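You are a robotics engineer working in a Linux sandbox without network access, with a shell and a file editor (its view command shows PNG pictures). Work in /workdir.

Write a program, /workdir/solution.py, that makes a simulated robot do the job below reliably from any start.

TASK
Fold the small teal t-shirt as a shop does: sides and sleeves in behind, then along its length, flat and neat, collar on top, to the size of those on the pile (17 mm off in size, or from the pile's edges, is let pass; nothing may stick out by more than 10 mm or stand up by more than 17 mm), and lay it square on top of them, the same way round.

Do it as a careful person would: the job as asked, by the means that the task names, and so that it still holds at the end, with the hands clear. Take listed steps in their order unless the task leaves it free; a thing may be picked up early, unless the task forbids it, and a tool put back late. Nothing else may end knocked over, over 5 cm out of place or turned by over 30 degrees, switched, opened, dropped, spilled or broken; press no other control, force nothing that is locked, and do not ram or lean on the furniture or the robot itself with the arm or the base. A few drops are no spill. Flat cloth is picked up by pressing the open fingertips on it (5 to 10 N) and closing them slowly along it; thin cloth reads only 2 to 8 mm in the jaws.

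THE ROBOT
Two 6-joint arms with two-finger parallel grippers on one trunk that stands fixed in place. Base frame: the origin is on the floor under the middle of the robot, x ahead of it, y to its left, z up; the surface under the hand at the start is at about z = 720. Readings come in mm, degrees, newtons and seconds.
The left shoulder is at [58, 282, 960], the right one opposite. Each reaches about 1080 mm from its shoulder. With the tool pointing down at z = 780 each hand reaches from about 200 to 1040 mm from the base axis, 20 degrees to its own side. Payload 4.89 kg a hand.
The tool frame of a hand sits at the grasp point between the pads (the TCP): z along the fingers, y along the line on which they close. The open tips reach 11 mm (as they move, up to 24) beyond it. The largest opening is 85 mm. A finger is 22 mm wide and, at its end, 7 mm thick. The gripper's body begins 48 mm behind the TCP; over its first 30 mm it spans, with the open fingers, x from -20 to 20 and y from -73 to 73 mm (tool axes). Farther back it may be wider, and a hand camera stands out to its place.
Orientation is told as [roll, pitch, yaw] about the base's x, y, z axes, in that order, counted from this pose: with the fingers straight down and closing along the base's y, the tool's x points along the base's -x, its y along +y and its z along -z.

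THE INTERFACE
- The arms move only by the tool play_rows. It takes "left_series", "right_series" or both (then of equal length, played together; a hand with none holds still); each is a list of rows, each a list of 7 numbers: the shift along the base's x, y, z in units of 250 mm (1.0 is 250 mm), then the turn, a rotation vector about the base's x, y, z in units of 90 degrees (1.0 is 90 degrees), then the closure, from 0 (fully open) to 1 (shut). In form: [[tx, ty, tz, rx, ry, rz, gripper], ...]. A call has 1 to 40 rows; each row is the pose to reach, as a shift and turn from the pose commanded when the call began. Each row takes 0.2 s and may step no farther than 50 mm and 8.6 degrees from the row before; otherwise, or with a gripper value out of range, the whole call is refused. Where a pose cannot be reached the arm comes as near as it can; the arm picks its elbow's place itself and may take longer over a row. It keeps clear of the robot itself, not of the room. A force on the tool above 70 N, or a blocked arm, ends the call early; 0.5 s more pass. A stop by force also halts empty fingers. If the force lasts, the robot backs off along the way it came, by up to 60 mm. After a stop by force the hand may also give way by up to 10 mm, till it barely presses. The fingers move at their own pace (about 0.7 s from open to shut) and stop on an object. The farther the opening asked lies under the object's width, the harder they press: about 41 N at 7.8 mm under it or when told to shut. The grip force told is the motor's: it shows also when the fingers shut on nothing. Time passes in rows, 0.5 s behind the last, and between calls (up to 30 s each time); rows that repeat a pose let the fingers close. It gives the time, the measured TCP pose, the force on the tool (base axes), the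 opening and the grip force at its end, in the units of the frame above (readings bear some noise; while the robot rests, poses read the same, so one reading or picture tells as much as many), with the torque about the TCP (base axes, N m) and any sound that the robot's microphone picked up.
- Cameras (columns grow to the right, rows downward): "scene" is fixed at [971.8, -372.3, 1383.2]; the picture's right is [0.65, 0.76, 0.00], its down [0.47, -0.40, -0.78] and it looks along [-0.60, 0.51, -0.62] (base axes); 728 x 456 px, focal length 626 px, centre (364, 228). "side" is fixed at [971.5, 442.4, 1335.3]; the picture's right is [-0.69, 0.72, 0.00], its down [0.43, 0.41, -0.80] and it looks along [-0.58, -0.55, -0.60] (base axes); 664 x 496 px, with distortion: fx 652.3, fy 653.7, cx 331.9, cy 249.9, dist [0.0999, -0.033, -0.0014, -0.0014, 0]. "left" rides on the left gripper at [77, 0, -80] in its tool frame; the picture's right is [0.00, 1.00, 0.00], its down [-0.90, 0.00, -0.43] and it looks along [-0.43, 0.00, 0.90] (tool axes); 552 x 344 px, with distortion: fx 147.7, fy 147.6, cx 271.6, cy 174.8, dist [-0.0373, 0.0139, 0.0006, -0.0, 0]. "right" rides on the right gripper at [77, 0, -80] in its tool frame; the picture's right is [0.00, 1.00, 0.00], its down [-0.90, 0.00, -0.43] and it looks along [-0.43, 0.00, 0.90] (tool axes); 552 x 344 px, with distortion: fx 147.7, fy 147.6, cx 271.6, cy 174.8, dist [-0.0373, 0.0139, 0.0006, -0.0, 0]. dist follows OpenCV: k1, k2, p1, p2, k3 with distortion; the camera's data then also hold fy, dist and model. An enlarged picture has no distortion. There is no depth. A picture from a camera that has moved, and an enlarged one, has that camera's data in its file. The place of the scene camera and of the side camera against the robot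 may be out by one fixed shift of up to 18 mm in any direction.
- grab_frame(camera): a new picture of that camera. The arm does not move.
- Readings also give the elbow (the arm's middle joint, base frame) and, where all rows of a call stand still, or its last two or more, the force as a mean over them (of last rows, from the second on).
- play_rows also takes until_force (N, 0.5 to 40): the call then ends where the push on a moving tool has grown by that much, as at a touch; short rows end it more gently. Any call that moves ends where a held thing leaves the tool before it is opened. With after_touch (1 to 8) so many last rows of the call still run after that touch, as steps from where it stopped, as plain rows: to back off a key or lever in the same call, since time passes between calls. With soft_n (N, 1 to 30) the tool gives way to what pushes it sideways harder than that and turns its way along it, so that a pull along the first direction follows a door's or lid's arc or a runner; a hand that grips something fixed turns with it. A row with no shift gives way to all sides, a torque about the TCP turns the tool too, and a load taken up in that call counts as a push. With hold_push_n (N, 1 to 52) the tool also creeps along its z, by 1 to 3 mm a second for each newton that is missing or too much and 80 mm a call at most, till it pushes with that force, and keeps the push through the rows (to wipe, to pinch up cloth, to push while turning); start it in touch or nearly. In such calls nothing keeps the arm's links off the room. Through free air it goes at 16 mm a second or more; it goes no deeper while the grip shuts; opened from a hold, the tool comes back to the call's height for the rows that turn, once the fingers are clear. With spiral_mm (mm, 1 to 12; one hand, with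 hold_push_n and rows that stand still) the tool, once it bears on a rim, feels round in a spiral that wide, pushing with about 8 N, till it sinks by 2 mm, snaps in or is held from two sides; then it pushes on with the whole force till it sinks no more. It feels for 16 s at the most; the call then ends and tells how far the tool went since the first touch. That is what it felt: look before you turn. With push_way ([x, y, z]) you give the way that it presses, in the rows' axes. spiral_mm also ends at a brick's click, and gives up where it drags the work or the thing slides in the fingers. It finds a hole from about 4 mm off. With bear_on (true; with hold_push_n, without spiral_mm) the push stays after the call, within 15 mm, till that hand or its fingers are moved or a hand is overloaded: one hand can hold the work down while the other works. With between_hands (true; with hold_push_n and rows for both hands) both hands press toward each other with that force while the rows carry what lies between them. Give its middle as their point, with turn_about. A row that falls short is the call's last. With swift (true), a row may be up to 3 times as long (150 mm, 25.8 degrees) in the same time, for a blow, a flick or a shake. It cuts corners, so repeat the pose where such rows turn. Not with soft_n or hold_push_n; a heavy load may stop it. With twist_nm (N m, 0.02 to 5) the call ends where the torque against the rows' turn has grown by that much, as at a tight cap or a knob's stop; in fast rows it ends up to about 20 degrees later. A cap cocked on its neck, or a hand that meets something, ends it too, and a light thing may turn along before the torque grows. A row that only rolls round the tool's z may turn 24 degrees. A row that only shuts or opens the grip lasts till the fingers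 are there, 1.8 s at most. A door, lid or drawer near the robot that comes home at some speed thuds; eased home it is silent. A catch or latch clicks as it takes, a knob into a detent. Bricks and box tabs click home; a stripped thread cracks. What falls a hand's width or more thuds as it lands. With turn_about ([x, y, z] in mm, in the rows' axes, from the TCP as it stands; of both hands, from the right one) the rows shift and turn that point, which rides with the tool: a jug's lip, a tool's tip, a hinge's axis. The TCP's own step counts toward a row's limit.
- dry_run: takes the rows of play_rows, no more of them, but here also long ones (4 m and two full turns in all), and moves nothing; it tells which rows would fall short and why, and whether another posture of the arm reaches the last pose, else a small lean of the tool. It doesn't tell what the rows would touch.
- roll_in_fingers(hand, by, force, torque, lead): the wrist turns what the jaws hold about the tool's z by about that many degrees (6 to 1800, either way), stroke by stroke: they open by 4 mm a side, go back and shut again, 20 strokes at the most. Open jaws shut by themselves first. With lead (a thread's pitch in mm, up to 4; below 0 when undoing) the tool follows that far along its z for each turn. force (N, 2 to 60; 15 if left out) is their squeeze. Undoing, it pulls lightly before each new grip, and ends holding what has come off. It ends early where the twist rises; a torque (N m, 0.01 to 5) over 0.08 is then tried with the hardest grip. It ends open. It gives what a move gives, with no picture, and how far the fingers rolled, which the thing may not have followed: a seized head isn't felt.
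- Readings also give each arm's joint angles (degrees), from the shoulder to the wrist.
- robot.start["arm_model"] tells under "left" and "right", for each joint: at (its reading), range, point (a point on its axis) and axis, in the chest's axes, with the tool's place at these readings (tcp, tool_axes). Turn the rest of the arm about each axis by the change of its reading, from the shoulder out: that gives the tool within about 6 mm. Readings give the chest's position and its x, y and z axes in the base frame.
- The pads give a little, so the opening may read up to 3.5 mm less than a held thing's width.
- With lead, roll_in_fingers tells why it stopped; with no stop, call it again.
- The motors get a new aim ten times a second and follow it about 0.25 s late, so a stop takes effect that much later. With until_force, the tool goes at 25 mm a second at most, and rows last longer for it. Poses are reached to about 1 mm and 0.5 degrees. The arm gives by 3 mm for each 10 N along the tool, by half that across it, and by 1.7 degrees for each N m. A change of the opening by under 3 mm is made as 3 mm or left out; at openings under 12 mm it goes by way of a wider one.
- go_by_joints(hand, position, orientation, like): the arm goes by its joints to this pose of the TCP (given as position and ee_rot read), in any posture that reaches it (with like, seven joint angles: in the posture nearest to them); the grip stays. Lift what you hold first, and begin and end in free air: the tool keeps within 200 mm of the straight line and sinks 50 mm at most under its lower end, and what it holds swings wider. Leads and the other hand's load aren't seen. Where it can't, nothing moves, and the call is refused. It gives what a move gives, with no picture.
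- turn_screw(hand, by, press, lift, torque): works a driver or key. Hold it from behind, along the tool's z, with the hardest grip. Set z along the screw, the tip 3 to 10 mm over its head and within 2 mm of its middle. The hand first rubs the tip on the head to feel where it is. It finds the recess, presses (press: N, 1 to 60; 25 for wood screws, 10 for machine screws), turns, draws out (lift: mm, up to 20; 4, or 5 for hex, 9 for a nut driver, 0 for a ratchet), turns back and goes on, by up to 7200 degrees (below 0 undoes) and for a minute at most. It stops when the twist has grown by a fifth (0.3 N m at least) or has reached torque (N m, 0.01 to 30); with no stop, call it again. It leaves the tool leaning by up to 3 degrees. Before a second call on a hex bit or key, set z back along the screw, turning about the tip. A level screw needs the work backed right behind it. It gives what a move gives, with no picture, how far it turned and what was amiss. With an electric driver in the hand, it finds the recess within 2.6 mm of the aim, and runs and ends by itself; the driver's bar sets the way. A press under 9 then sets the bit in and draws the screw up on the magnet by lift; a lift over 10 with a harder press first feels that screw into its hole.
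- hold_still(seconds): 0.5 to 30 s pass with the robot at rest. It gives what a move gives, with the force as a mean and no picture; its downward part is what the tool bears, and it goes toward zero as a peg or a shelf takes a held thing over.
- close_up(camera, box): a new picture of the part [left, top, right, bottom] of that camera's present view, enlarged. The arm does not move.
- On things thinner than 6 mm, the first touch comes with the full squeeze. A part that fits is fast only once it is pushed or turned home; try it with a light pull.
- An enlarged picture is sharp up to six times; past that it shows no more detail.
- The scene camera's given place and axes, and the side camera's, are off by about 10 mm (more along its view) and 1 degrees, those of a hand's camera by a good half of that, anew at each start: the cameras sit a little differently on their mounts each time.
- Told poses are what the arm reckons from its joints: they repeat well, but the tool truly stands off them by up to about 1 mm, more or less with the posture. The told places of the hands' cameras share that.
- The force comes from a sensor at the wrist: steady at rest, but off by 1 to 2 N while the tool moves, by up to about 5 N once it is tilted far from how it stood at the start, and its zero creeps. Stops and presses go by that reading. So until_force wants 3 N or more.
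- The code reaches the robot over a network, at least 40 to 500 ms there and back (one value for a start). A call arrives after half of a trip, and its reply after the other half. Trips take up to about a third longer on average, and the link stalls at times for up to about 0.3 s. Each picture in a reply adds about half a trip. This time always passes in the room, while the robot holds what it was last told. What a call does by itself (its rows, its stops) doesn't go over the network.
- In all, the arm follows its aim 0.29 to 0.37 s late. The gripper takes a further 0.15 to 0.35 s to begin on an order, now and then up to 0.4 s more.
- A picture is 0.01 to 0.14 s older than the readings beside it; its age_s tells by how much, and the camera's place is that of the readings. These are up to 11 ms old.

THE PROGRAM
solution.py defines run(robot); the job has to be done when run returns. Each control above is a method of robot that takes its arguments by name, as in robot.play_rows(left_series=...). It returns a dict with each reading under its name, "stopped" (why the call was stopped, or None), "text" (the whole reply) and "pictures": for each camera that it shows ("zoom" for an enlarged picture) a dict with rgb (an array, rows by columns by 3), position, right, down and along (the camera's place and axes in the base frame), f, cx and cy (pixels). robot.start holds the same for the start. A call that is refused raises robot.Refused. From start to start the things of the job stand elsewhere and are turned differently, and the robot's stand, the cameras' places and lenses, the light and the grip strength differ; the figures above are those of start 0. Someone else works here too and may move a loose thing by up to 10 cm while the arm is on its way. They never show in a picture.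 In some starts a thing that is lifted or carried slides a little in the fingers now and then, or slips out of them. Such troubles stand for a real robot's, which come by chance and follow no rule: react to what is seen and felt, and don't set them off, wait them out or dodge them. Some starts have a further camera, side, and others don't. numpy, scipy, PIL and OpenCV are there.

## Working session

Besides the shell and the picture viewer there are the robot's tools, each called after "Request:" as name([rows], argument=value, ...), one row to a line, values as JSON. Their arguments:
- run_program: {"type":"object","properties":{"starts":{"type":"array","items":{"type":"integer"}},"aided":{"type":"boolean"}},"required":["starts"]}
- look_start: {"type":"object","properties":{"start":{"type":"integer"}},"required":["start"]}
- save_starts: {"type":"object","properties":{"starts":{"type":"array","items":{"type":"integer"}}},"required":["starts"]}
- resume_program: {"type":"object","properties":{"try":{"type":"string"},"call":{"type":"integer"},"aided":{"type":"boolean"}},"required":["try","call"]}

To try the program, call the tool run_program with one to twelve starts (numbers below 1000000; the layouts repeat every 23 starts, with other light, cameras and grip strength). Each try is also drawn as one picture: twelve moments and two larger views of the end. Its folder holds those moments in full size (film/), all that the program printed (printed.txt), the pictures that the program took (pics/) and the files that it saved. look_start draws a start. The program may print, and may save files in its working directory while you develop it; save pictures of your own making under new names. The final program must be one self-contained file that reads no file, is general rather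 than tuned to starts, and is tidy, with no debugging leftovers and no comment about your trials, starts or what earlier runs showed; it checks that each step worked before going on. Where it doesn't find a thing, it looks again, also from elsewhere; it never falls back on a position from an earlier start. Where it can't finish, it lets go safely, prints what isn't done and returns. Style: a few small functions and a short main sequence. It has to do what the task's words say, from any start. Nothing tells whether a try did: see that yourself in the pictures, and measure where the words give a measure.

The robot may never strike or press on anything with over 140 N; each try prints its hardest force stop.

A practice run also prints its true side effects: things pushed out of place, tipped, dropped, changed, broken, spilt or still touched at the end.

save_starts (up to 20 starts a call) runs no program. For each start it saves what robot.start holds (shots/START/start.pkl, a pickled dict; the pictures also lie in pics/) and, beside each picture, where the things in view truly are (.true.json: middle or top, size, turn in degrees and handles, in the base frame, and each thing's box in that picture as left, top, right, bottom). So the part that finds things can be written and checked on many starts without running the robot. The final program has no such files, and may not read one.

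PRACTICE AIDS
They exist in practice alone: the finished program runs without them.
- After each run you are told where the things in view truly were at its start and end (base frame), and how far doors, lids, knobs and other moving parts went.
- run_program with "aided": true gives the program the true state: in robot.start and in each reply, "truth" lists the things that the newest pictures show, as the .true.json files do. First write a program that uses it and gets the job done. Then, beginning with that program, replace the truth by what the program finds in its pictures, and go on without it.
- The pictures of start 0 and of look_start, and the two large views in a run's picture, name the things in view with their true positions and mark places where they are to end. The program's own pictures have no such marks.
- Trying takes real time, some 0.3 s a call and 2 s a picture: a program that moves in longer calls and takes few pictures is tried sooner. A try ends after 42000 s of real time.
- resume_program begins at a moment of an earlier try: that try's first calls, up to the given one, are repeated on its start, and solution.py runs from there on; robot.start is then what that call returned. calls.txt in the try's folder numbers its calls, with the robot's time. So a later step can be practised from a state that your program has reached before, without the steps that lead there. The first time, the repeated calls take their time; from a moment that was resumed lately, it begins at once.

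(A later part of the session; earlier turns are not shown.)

View /workdir/dev/m_right0.png

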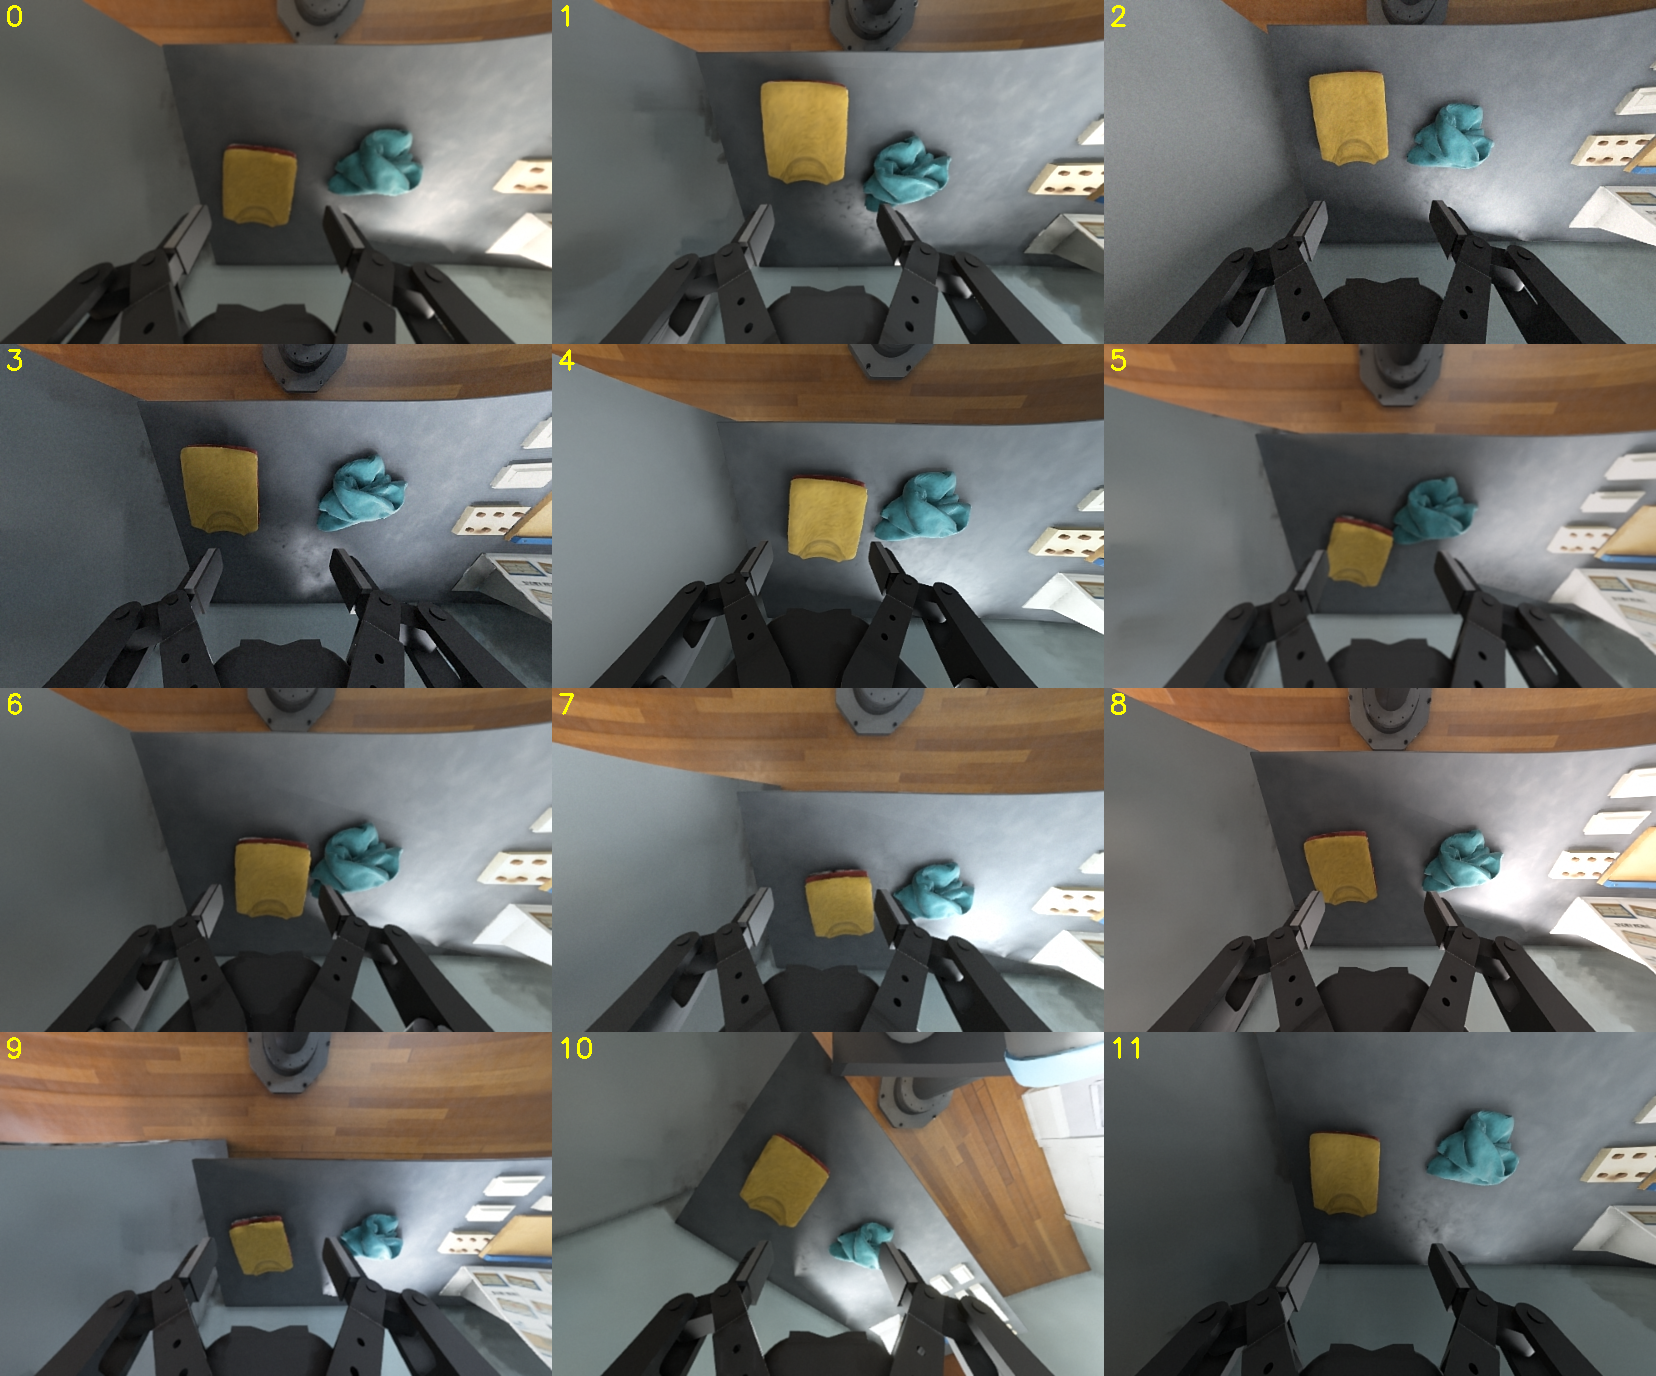

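View /workdir/dev/m_right1.png

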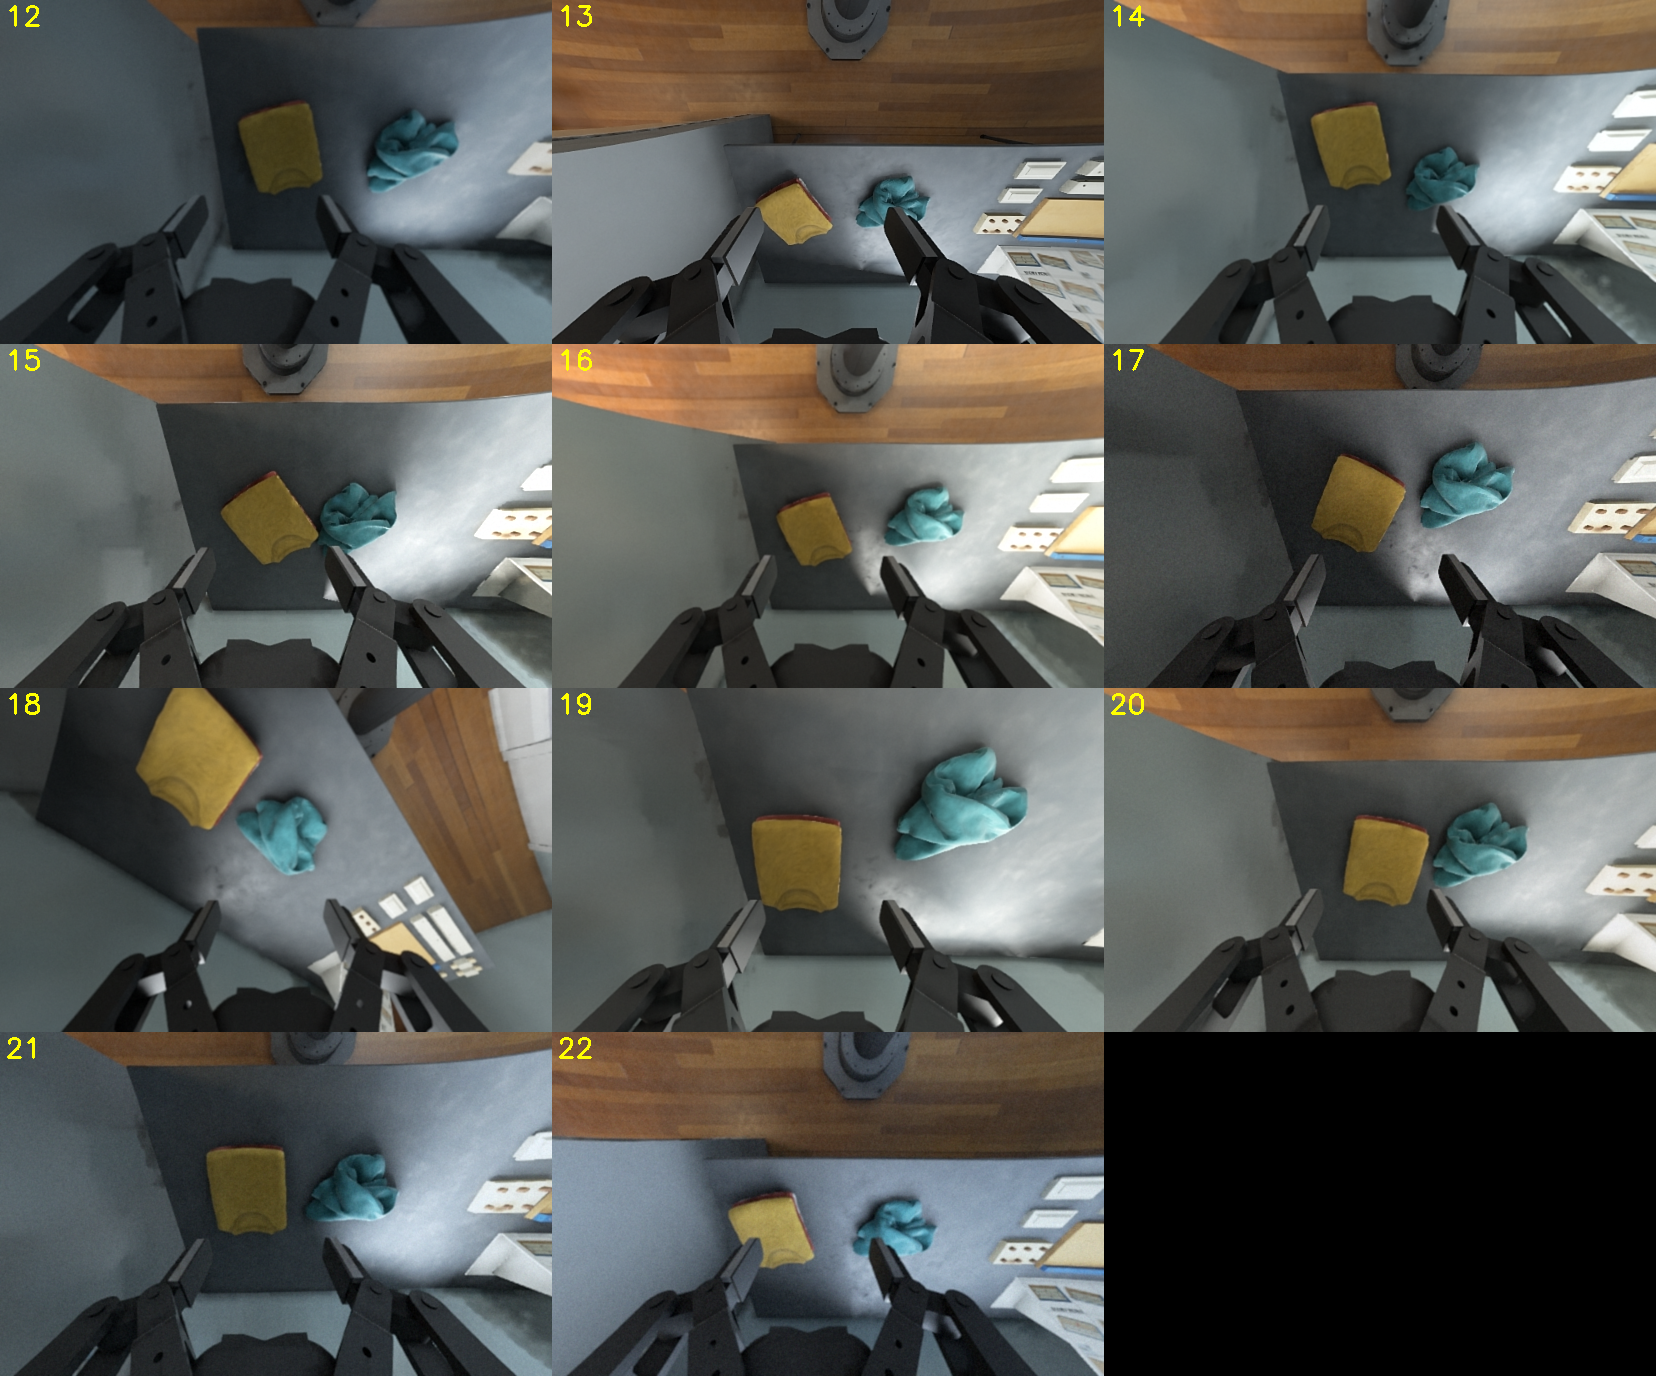

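View /workdir/dev/m_scene0.png

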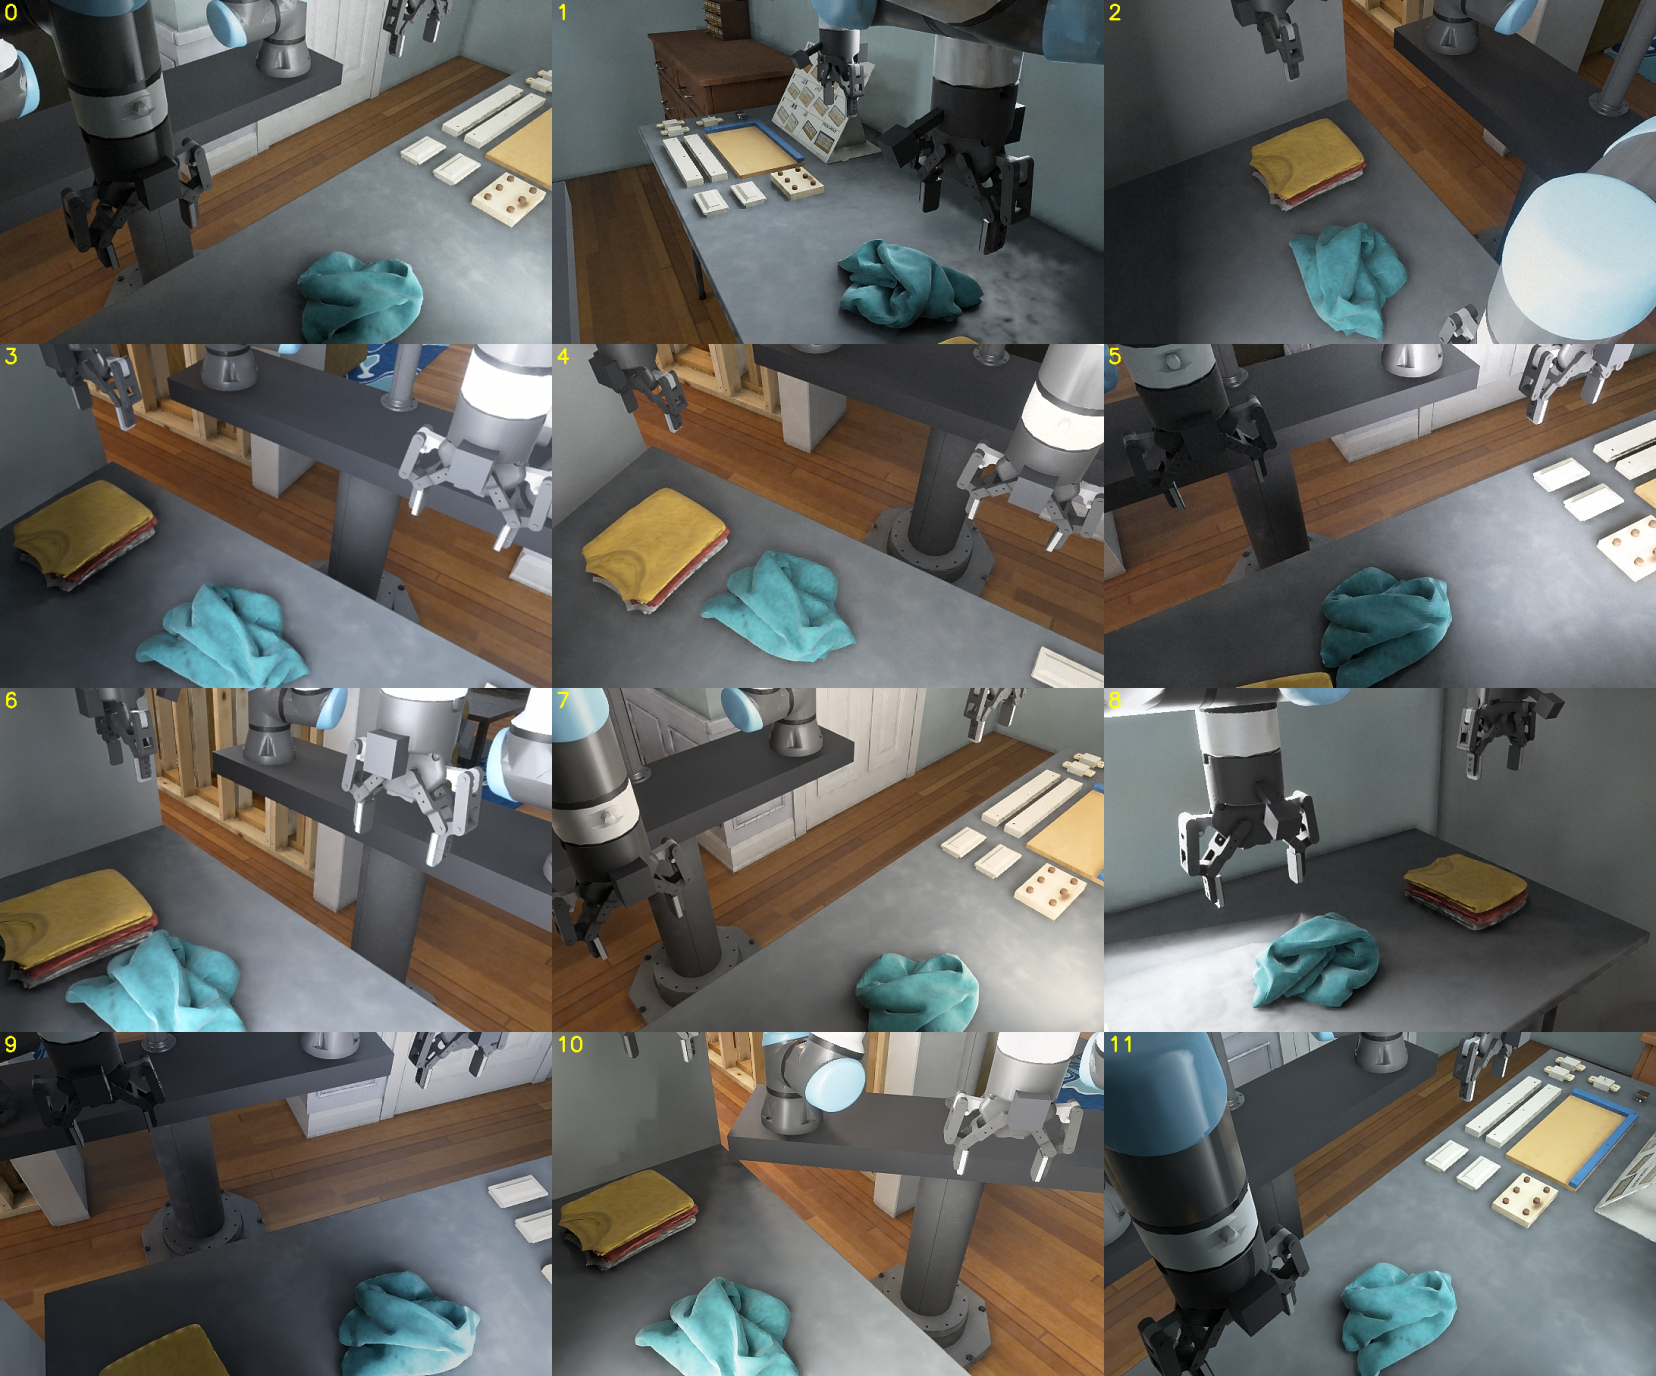

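View /workdir/dev/m_left0.png

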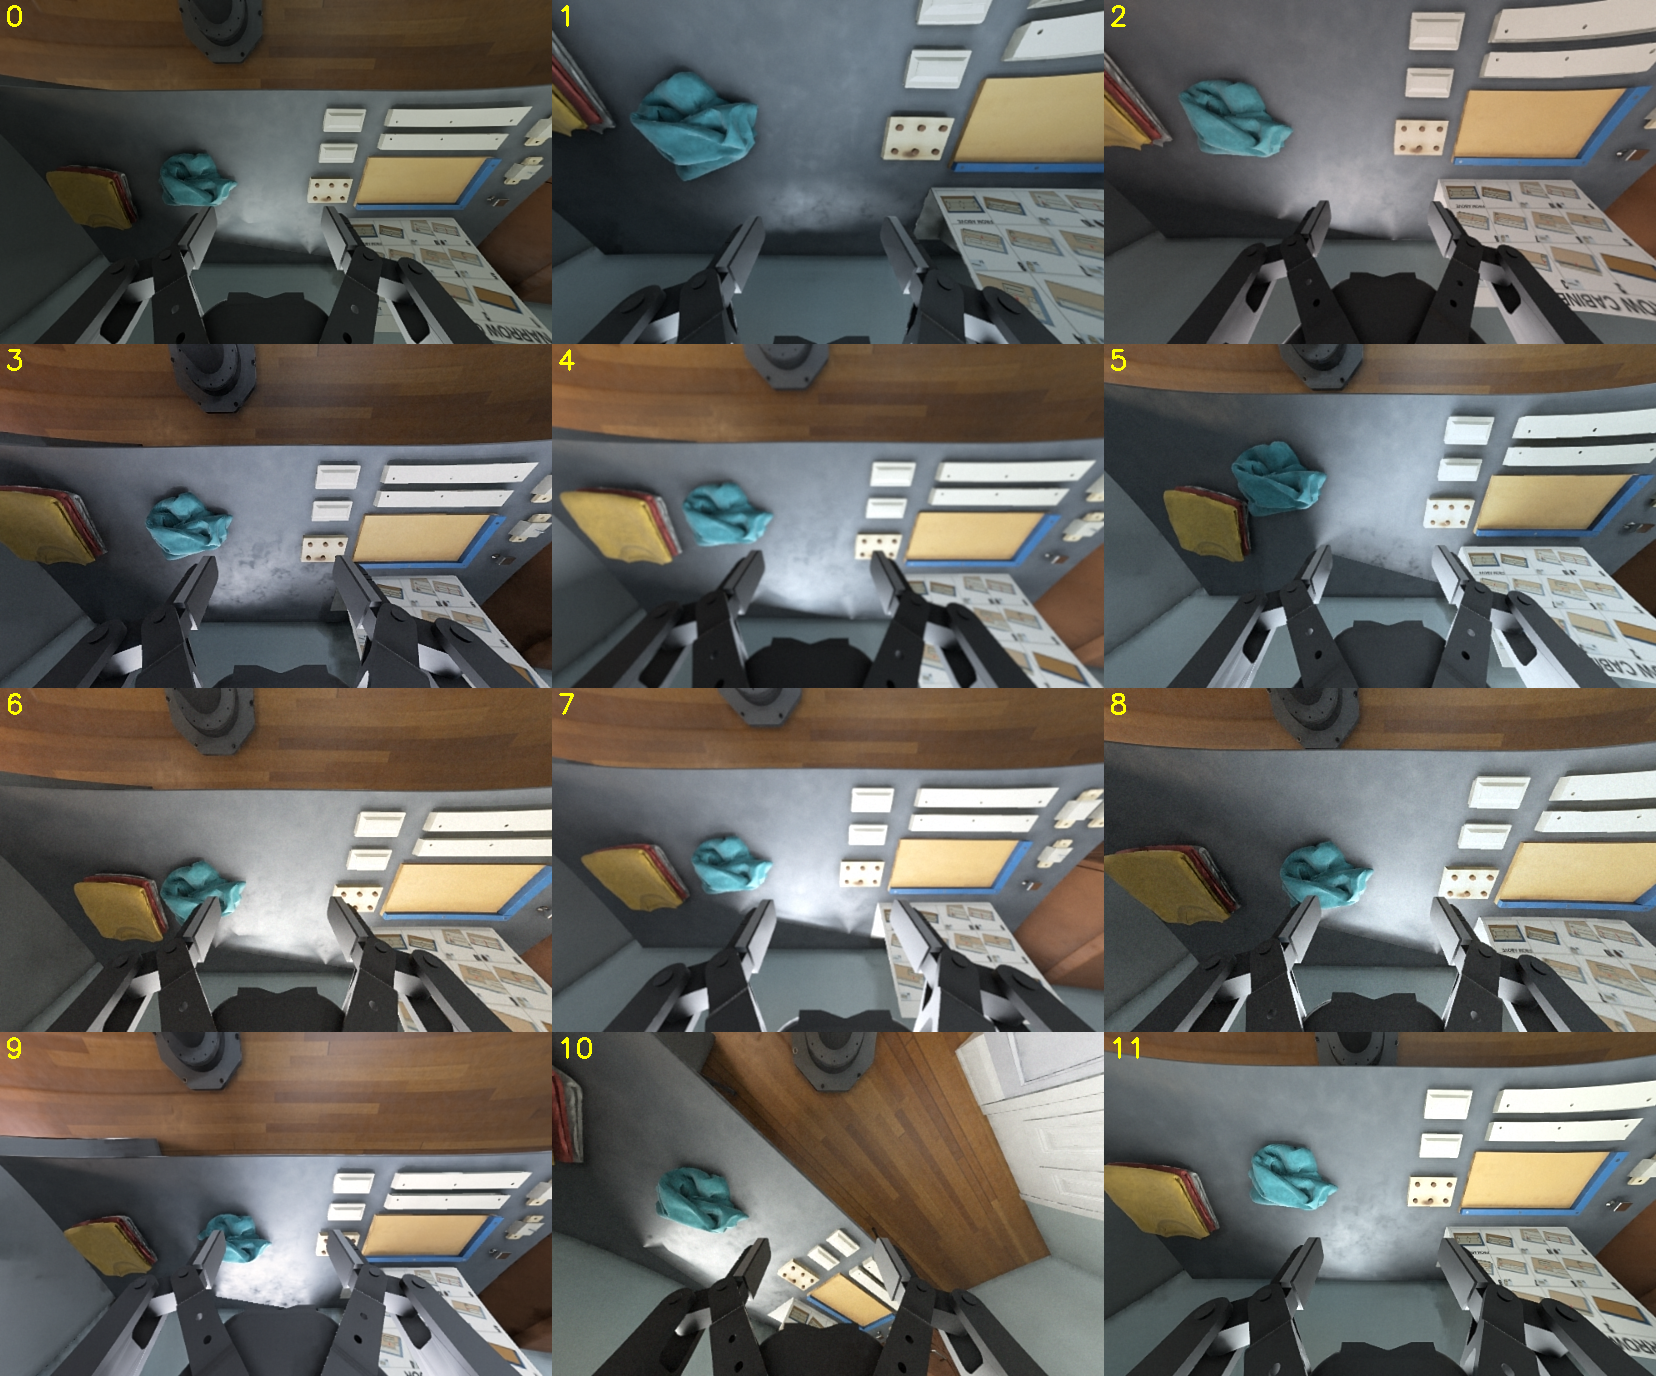

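```bash
cd /workdir; cat > dev/lib0.py <<'E'
import time, pickle
import numpy as np, cv2
from scipy.spatial.transform import Rotation as Rot
HANDS=('left','right')
def rz(a): return Rot.from_euler('z',a,degrees=True)
def rpy(r,p,y): return Rot.from_euler('xyz',[r,p,y],degrees=True)
class Bot:
    def __init__(s,robot):
        s.r=robot; s.last=robot.start; s.t0=time.time(); s.n=0
        s.grip={h:(0.0 if s.last[h+'_grip_width']>80 else (1.0 if s.last[h+'_grip_width']<12 else 1-s.last[h+'_grip_width']/85)) for h in HANDS}
    def pos(s,h): return np.array(s.last[h+'_position'],float)
    def rot(s,h): return rpy(*s.last[h+'_ee_rot'])
    def log(s,tag=''):
        l=s.last
        print(f"[{time.time()-s.t0:6.0f}s t={l['t']:.1f}] {tag} stop={l['stopped']}",*[f"{h[0]}:{l[h+'_position']} {l[h+'_ee_rot']} F{l[h+'_force']} w{l[h+'_grip_width']}" for h in HANDS],flush=True)
        for t in l.get('truth',[]) or []:
            if 'teal' in t['name']: print('      ',{k:v for k,v in t.items() if k not in('name','box')})
    def path(s,paths,tag='',**kw):
        n=len(next(iter(paths.values())))
        for i in range(0,n,40):
            ser={}
            for h,p in paths.items():
                p0,r0=s.pos(h),s.rot(h)
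                ser[h+'_series']=[[*((np.array(q)-p0)/250).tolist(),*((r*r0.inv()).as_rotvec(degrees=True)/90).tolist(),float(g)] for q,r,g in p[i:i+40]]
                s.grip[h]=p[i:i+40][-1][2]
            s.last=s.r.play_rows(**ser,**kw)
            s.log(tag)
            if s.last['stopped']: break
        return s.last
    def move(s,goals,step=40,turn=7.5,n=1,hold=0,tag='',**kw):
        G={}
        for h,g in goals.items():
            g=list(g)+[None]*(3-len(g))
            p=s.pos(h) if g[0] is None else np.array(g[0],float); r=s.rot(h) if g[1] is None else g[1]; c=s.grip[h] if g[2] is None else g[2]
            G[h]=(p,r,c)
            n=max(n,int(np.ceil(np.linalg.norm(p-s.pos(h))/step)),int(np.ceil(np.degrees((r*s.rot(h).inv()).magnitude())/turn)))
        P={}
        for h,(p,r,c) in G.items():
            p0,r0,c0=s.pos(h),s.rot(h),s.grip[h]; d=(r*r0.inv()).as_rotvec()
            P[h]=[(p0+(p-p0)*k/n,Rot.from_rotvec(d*k/n)*r0,c0+(c-c0)*k/n) for k in list(range(1,n+1))+[n]*hold]
        return s.path(P,tag,**kw)
    def pic(s,cam,box=None):
        t=time.time()
        rep=s.r.grab_frame(camera=cam) if box is None else s.r.close_up(camera=cam,box=list(box))
        p=rep['pictures'].get('zoom') if box is not None else rep['pictures'][cam]
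        print('pic',cam,box,p['rgb'].shape,f'{time.time()-t:.1f}s',flush=True)
        return p
E
cat dev/lib0.py > solution.py; cat >> solution.py <<'E'
def run(robot):
    b=Bot(robot)
    print(robot.start.get('truth'))
    b.move({'left':([640,25,960],)},tag='over')
    print(b.last['text']); print(b.last.keys(), list(b.last.get('pictures',{})))
    p=b.pic('left'); p=b.pic('left',[196,90,356,220]); print({k:v for k,v in p.items() if k!='rgb'})
    p=b.pic('right',[200,130,320,240])
    p=b.pic('side',[100,320,350,496])
    b.move({'left':([700,25,810],)},tag='over')
    b.move({'left':([700,25,720],)},tag='down',step=10,until_force=5)
    print(b.last['text'])
    b.move({'left':(None,None,1)},n=6,hold=2,tag='close',hold_push_n=6)
    print(b.last['text'])
    b.move({'left':([700,25,1200],)},tag='lift')
    for c in ('scene','side','left','right'): b.pic(c)
E
```

```text
(no output)
```

Request:
run_program(starts=[0], aided=true)

```text
start 0: the program ran to its end; ended at 22 s after 13 calls; force stops 0; side effects: kt tee is still touched; picture: runs/004_start0/film.png
truly, at the start (base frame, mm): small teal t-shirt middle [700.0, 25.0, 746.0], its own corners (two of the hem, then the upper outer ends) [[716.0, 13.0, 721.0], [699.0, 78.0, 721.0], [688.0, 119.0, 725.0], [743.0, -65.0, 721.0]], the middle of its top edge [732.0, 135.0, 721.0], 24% lying open; folded t-shirt middle [754.0, -290.0, 772.0], turned -97.0 degrees; folded t-shirt middle [752.0, -295.0, 751.0], turned -96.0 degrees; folded t-shirt middle [757.0, -303.0, 730.0], turned -99.0 degrees; walnut peg middle [700.0, 424.0, 737.0], turned -90.0 degrees; raised panel middle [505.0, 475.0, 729.0], turned -90.0 degrees; raised panel middle [597.0, 475.0, 729.0], turned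 -90.0 degrees; walnut peg middle [700.0, 470.0, 737.0], turned -90.0 degrees; walnut peg middle [750.0, 424.0, 737.0], turned -90.0 degrees; peg holder middle [725.0, 470.0, 729.0], turned -90.0 degrees; walnut peg middle [750.0, 470.0, 737.0], turned -90.0 degrees; walnut peg middle [700.0, 516.0, 737.0], turned -90.0 degrees
truly, at the end (base frame, mm): small teal t-shirt middle [702.0, 23.0, 1161.0], its own corners (two of the hem, then the upper outer ends) [[717.0, 22.0, 1161.0], [705.0, 26.0, 1105.0], [682.0, 61.0, 1110.0], [742.0, -11.0, 1094.0]], the middle of its top edge [733.0, 86.0, 1092.0], 15% lying open; folded t-shirt middle [754.0, -290.0, 772.0], turned -97.0 degrees; folded t-shirt middle [752.0, -295.0, 751.0], turned -96.0 degrees; folded t-shirt middle [757.0, -303.0, 730.0], turned -99.0 degrees

right_position: [620.8, -259.2, 1020.0]
right_ee_rot: [0.0, 0.0, 0.0]
right_force: [0.4, 0.4, -0.2]
right_moment: [-0.05, 0.05, 0.0]
right_grip_width: 85.2
right_grip_force: 0.0
right_joint angles: [2.7, 12.6, 0.0, 94.1, 106.7, 90.0, 2.7]
right_elbow: [151.8, -409.0, 1375.0]
left joints allow a turn about the tool's z of: [190.0, -150.0]
chest position: [-0.0, 0.0, 959.9]
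chest axes: [[1.0, 0.0, 0.0001], [0.0, 1.0, 0.0], [-0.0001, 0.0, 1.0]]
stopped in row 9 (left hand): the force on the tool changed by as much as was asked; the commanded pose now lies on the row's line, as far along as the tool got
[   432s t=16.6] close stop=None l:[700.8, 24.5, 760.5] [0.0, -0.3, 0.1] F[1.2, 0.1, 6.9] w19.2 r:[620.8, -259.2, 1020.1] [0.0, 0.0, 0.0] F[0.2, 0.3, -0.1] w85.2
       {'centre': [703.0, 23.0, 739.0], 'corners': [[684.0, 139.0, 724.0], [603.0, 16.0, 740.0], [757.0, -89.0, 729.0], [784.0, 63.0, 726.0]], 'top_z': 781.0, 'own_corners': [[719.0, 20.0, 724.0], [699.0, 56.0, 721.0], [688.0, 92.0, 729.0], [736.0, -63.0, 721.0]], 'lies_open': 0.2, 'neck': [725.0, 120.0, 722.0]}
t: 16.6
left_position: [700.8, 24.5, 760.5]
left_ee_rot: [0.0, -0.3, 0.1]
left_force: [1.2, 0.1, 6.9]
left_mean force: [0.44, 0.97, 8.92]
left_moment: [0.0, 0.09, 0.07]
left_grip_width: 19.2
left_grip_force: 37.9
left_joint angles: [21.4, 49.8, 0.0, 76.6, 126.6, 90.1, 21.5]
left_elbow: [360.0, 295.1, 1234.1]
right_position: [620.8, -259.2, 1020.1]
right_ee_rot: [0.0, 0.0, 0.0]
right_force: [0.2, 0.3, -0.1]
right_mean force: [0.31, 0.33, 0.12]
right_moment: [-0.03, 0.02, 0.0]
right_grip_width: 85.2
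right_grip_force: 0.1
right_joint angles: [2.7, 12.6, 0.0, 94.1, 106.7, 90.0, 2.7]
right_elbow: [151.8, -409.0, 1375.0]
left joints allow a turn about the tool's z of: [190.0, -150.0]
chest position: [-0.0, 0.0, 959.9]
chest axes: [[1.0, 0.0, 0.0002], [0.0, 1.0, 0.0], [-0.0002, 0.0, 1.0]]
[   560s t=19.8] lift stop=None l:[699.4, 24.3, 1196.4] [0.1, 0.0, 0.1] F[0.1, -0.1, -0.9] w18.8 r:[621.0, -259.2, 1019.9] [0.0, 0.0, 0.0] F[0.3, 0.4, 0.0] w85.2
       {'centre': [702.0, 22.0, 1160.0], 'corners': [[615.0, 78.0, 1126.0], [613.0, -5.0, 1169.0], [758.0, -49.0, 1099.0], [767.0, 72.0, 1137.0]], 'top_z': 1215.0, 'own_corners': [[717.0, 21.0, 1160.0], [705.0, 24.0, 1104.0], [682.0, 59.0, 1109.0], [742.0, -9.0, 1093.0]], 'lies_open': 0.15, 'neck': [734.0, 84.0, 1090.0]}
pic scene None (456, 728, 3) 16.0s
pic side None (496, 664, 3) 21.6s
pic left None (344, 552, 3) 17.6s
pic right None (344, 552, 3) 17.7s
```

```bash
cd /workdir; grep -E '^\[|^pic|centre' runs/004_start0/printed.txt | cut -c1-260; cat runs/004_start0/calls.txt; ls runs/004_start0/*
```

```text
[{'name': 'small teal t-shirt', 'centre': [700.0, 25.0, 746.0], 'corners': [[603.0, 90.0, 725.0], [618.0, -33.0, 751.0], [771.0, -91.0, 727.0], [764.0, 120.0, 728.0]], 'top_z': 793.0, 'own_corners': [[716.0, 13.0, 721.0], [699.0, 78.0, 721.0], [688.0, 119.0, 7
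[     7s t=3.3] over stop=None l:[639.6, 25.9, 960.0] [0.0, 0.0, 0.0] F[-0.1, -0.2, 1.2] w85.2 r:[620.9, -259.2, 1020.0] [0.0, 0.0, 0.0] F[0.0, 0.3, -0.3] w85.2
       {'centre': [700.0, 25.0, 746.0], 'corners': [[603.0, 90.0, 725.0], [618.0, -33.0, 751.0], [771.0, -91.0, 727.0], [764.0, 120.0, 728.0]], 'top_z': 793.0, 'own_corners': [[716.0, 13.0, 721.0], [699.0, 78.0, 721.0], [688.0, 119.0, 725.0], [743.0, -65.0, 72
pic left None (344, 552, 3) 1.7s
pic left [196, 90, 356, 220] (347, 552, 3) 2.0s
pic right [200, 130, 320, 240] (347, 552, 3) 1.7s
pic side [100, 320, 350, 496] (498, 664, 3) 2.3s
[    20s t=7.7] over stop=None l:[699.9, 24.2, 810.7] [0.0, 0.0, 0.0] F[-0.1, 0.4, 0.6] w85.2 r:[620.9, -259.2, 1020.0] [0.0, 0.0, 0.0] F[0.4, 0.2, 0.3] w85.2
       {'centre': [700.0, 25.0, 746.0], 'corners': [[603.0, 90.0, 725.0], [618.0, -33.0, 751.0], [771.0, -91.0, 727.0], [764.0, 120.0, 728.0]], 'top_z': 793.0, 'own_corners': [[716.0, 13.0, 721.0], [699.0, 78.0, 721.0], [688.0, 119.0, 725.0], [743.0, -65.0, 72
[   113s t=11.5] down stop=stopped in row 9 (left hand): the force on the tool changed by as much as was asked; the commanded pose now lies on the row's line, as far along as the tool got l:[700.5, 24.0, 747.3] [0.1, 0.0, 0.0] F[-0.2, 0.1, 3.0] w85.2 r:[620.8,
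       {'centre': [702.0, 24.0, 736.0], 'corners': [[605.0, 90.0, 724.0], [621.0, -27.0, 746.0], [777.0, -91.0, 723.0], [754.0, 136.0, 722.0]], 'top_z': 774.0, 'own_corners': [[719.0, 15.0, 721.0], [699.0, 78.0, 721.0], [689.0, 119.0, 725.0], [743.0, -65.0, 72
[   432s t=16.6] close stop=None l:[700.8, 24.5, 760.5] [0.0, -0.3, 0.1] F[1.2, 0.1, 6.9] w19.2 r:[620.8, -259.2, 1020.1] [0.0, 0.0, 0.0] F[0.2, 0.3, -0.1] w85.2
       {'centre': [703.0, 23.0, 739.0], 'corners': [[684.0, 139.0, 724.0], [603.0, 16.0, 740.0], [757.0, -89.0, 729.0], [784.0, 63.0, 726.0]], 'top_z': 781.0, 'own_corners': [[719.0, 20.0, 724.0], [699.0, 56.0, 721.0], [688.0, 92.0, 729.0], [736.0, -63.0, 721.
[   560s t=19.8] lift stop=None l:[699.4, 24.3, 1196.4] [0.1, 0.0, 0.1] F[0.1, -0.1, -0.9] w18.8 r:[621.0, -259.2, 1019.9] [0.0, 0.0, 0.0] F[0.3, 0.4, 0.0] w85.2
       {'centre': [702.0, 22.0, 1160.0], 'corners': [[615.0, 78.0, 1126.0], [613.0, -5.0, 1169.0], [758.0, -49.0, 1099.0], [767.0, 72.0, 1137.0]], 'top_z': 1215.0, 'own_corners': [[717.0, 21.0, 1160.0], [705.0, 24.0, 1104.0], [682.0, 59.0, 1109.0], [742.0, -9.
pic scene None (456, 728, 3) 16.0s
pic side None (496, 664, 3) 21.6s
pic left None (344, 552, 3) 17.6s
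pic right None (344, 552, 3) 17.7s
1 3.3 s play_rows
2 3.6 s grab_frame
3 4.0 s close_up
4 4.4 s close_up
5 4.8 s close_up
6 7.7 s play_rows
7 11.5 s play_rows
8 16.6 s play_rows
9 19.8 s play_rows
10 20.1 s grab_frame
11 20.6 s grab_frame
12 21.0 s grab_frame
13 21.4 s grab_frame
runs/004_start0/calls.txt
runs/004_start0/film.png
runs/004_start0/printed.txt
runs/004_start0/solution.py

runs/004_start0/film:
00_0s.png
01_0s.png
02_8s.png
03_8s.png
04_8s.png
05_17s.png
06_17s.png
07_20s.png
08_20s.png
09_20s.png
10_22s.png
11_22s.png

runs/004_start0/pics:
000_left.json
000_left.png
000_right.json
000_right.png
000_scene.json
000_scene.png
000_side.json
000_side.png
002_left.json
002_left.png
003_zoom.json
003_zoom.png
004_zoom.json
004_zoom.png
005_zoom.json
005_zoom.png
012_scene.json
012_scene.png
013_side.json
013_side.png
014_left.json
014_left.png
015_right.json
015_right.png
```

View /workdir/runs/004_start0/film.png

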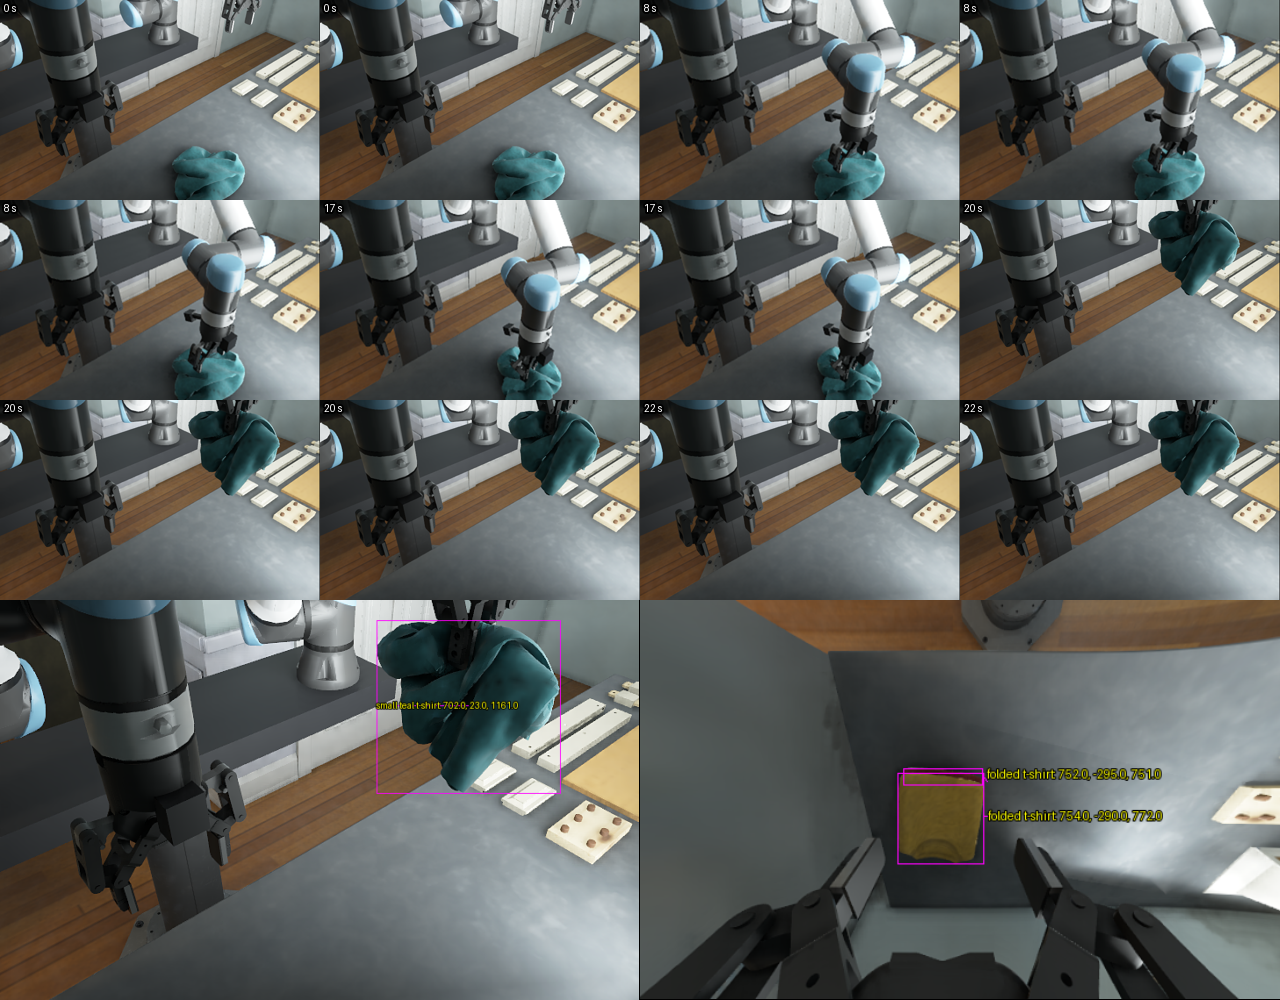

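View /workdir/dev/v.png

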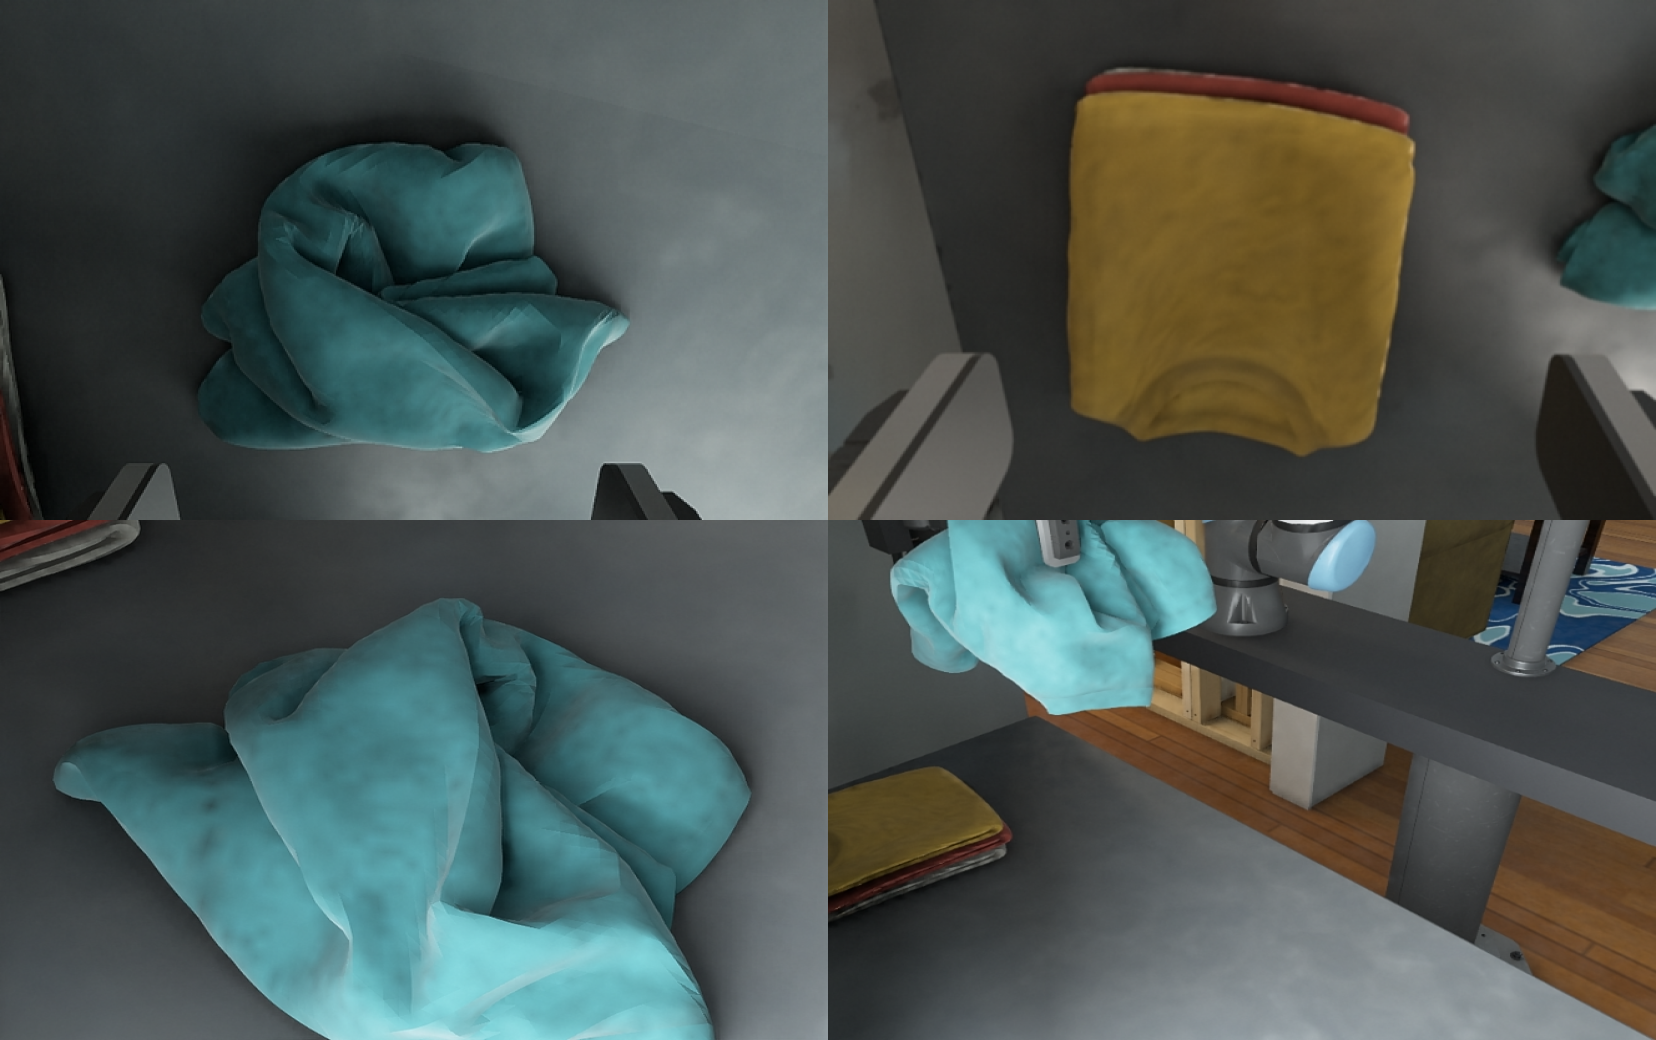

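```bash
cd /workdir; cat >> dev/lib0.py <<'E'
def heap_map(robot):
    t=[t for t in robot.start['truth'] if 'teal' in t['name']][0]
    c=np.array(t['centre'][:2]); n=np.array(t['neck'][:2])-c
    a=np.degrees(np.arctan2(n[1],n[0])-np.arctan2(110,32))
    return (lambda p:(c+rz(a).apply([p[0]-700,p[1]-25,0])[:2])),a
E
cat dev/lib0.py > solution.py; cat >> solution.py <<'E'
def run(robot):
    b=Bot(robot); print('wall',time.time())
    H,a=heap_map(robot)
    k={547:0,675:1,520:2,535:3}[int(robot.start['left_position'][0])]
    pt,yaw,zz=[((700,146),0,748),((790,80),-60,748),((765,-70),0,748),((640,40),0,765)][k]
    p=H(pt); R=rz(yaw+a)
    b.move({'right':([480,-380,1050],rpy(90,0,0)),'left':([*p,880],R,0.45)},tag='over')
    b.move({'left':([*p,zz+10],)},tag='over')
    b.move({'left':([*p,zz-25],)},tag='down',step=5,until_force=5)
    q=b.pos('left')
    b.move({'left':(q+[0,0,3],None,1)},n=4,hold=2,tag='close')
    b.move({'left':([650,50,1330],)},tag='lift',step=48,hold=2)
    b.pic('right',[100,40,452,300])
    b.pic('scene');b.pic('side')
    b.move({'left':(None,rz(90)*b.rot('left'))},tag='turn',turn=20,hold=2)
    b.pic('right',[100,40,452,300])
    print('wall',time.time())
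E
```

```text
(no output)
```

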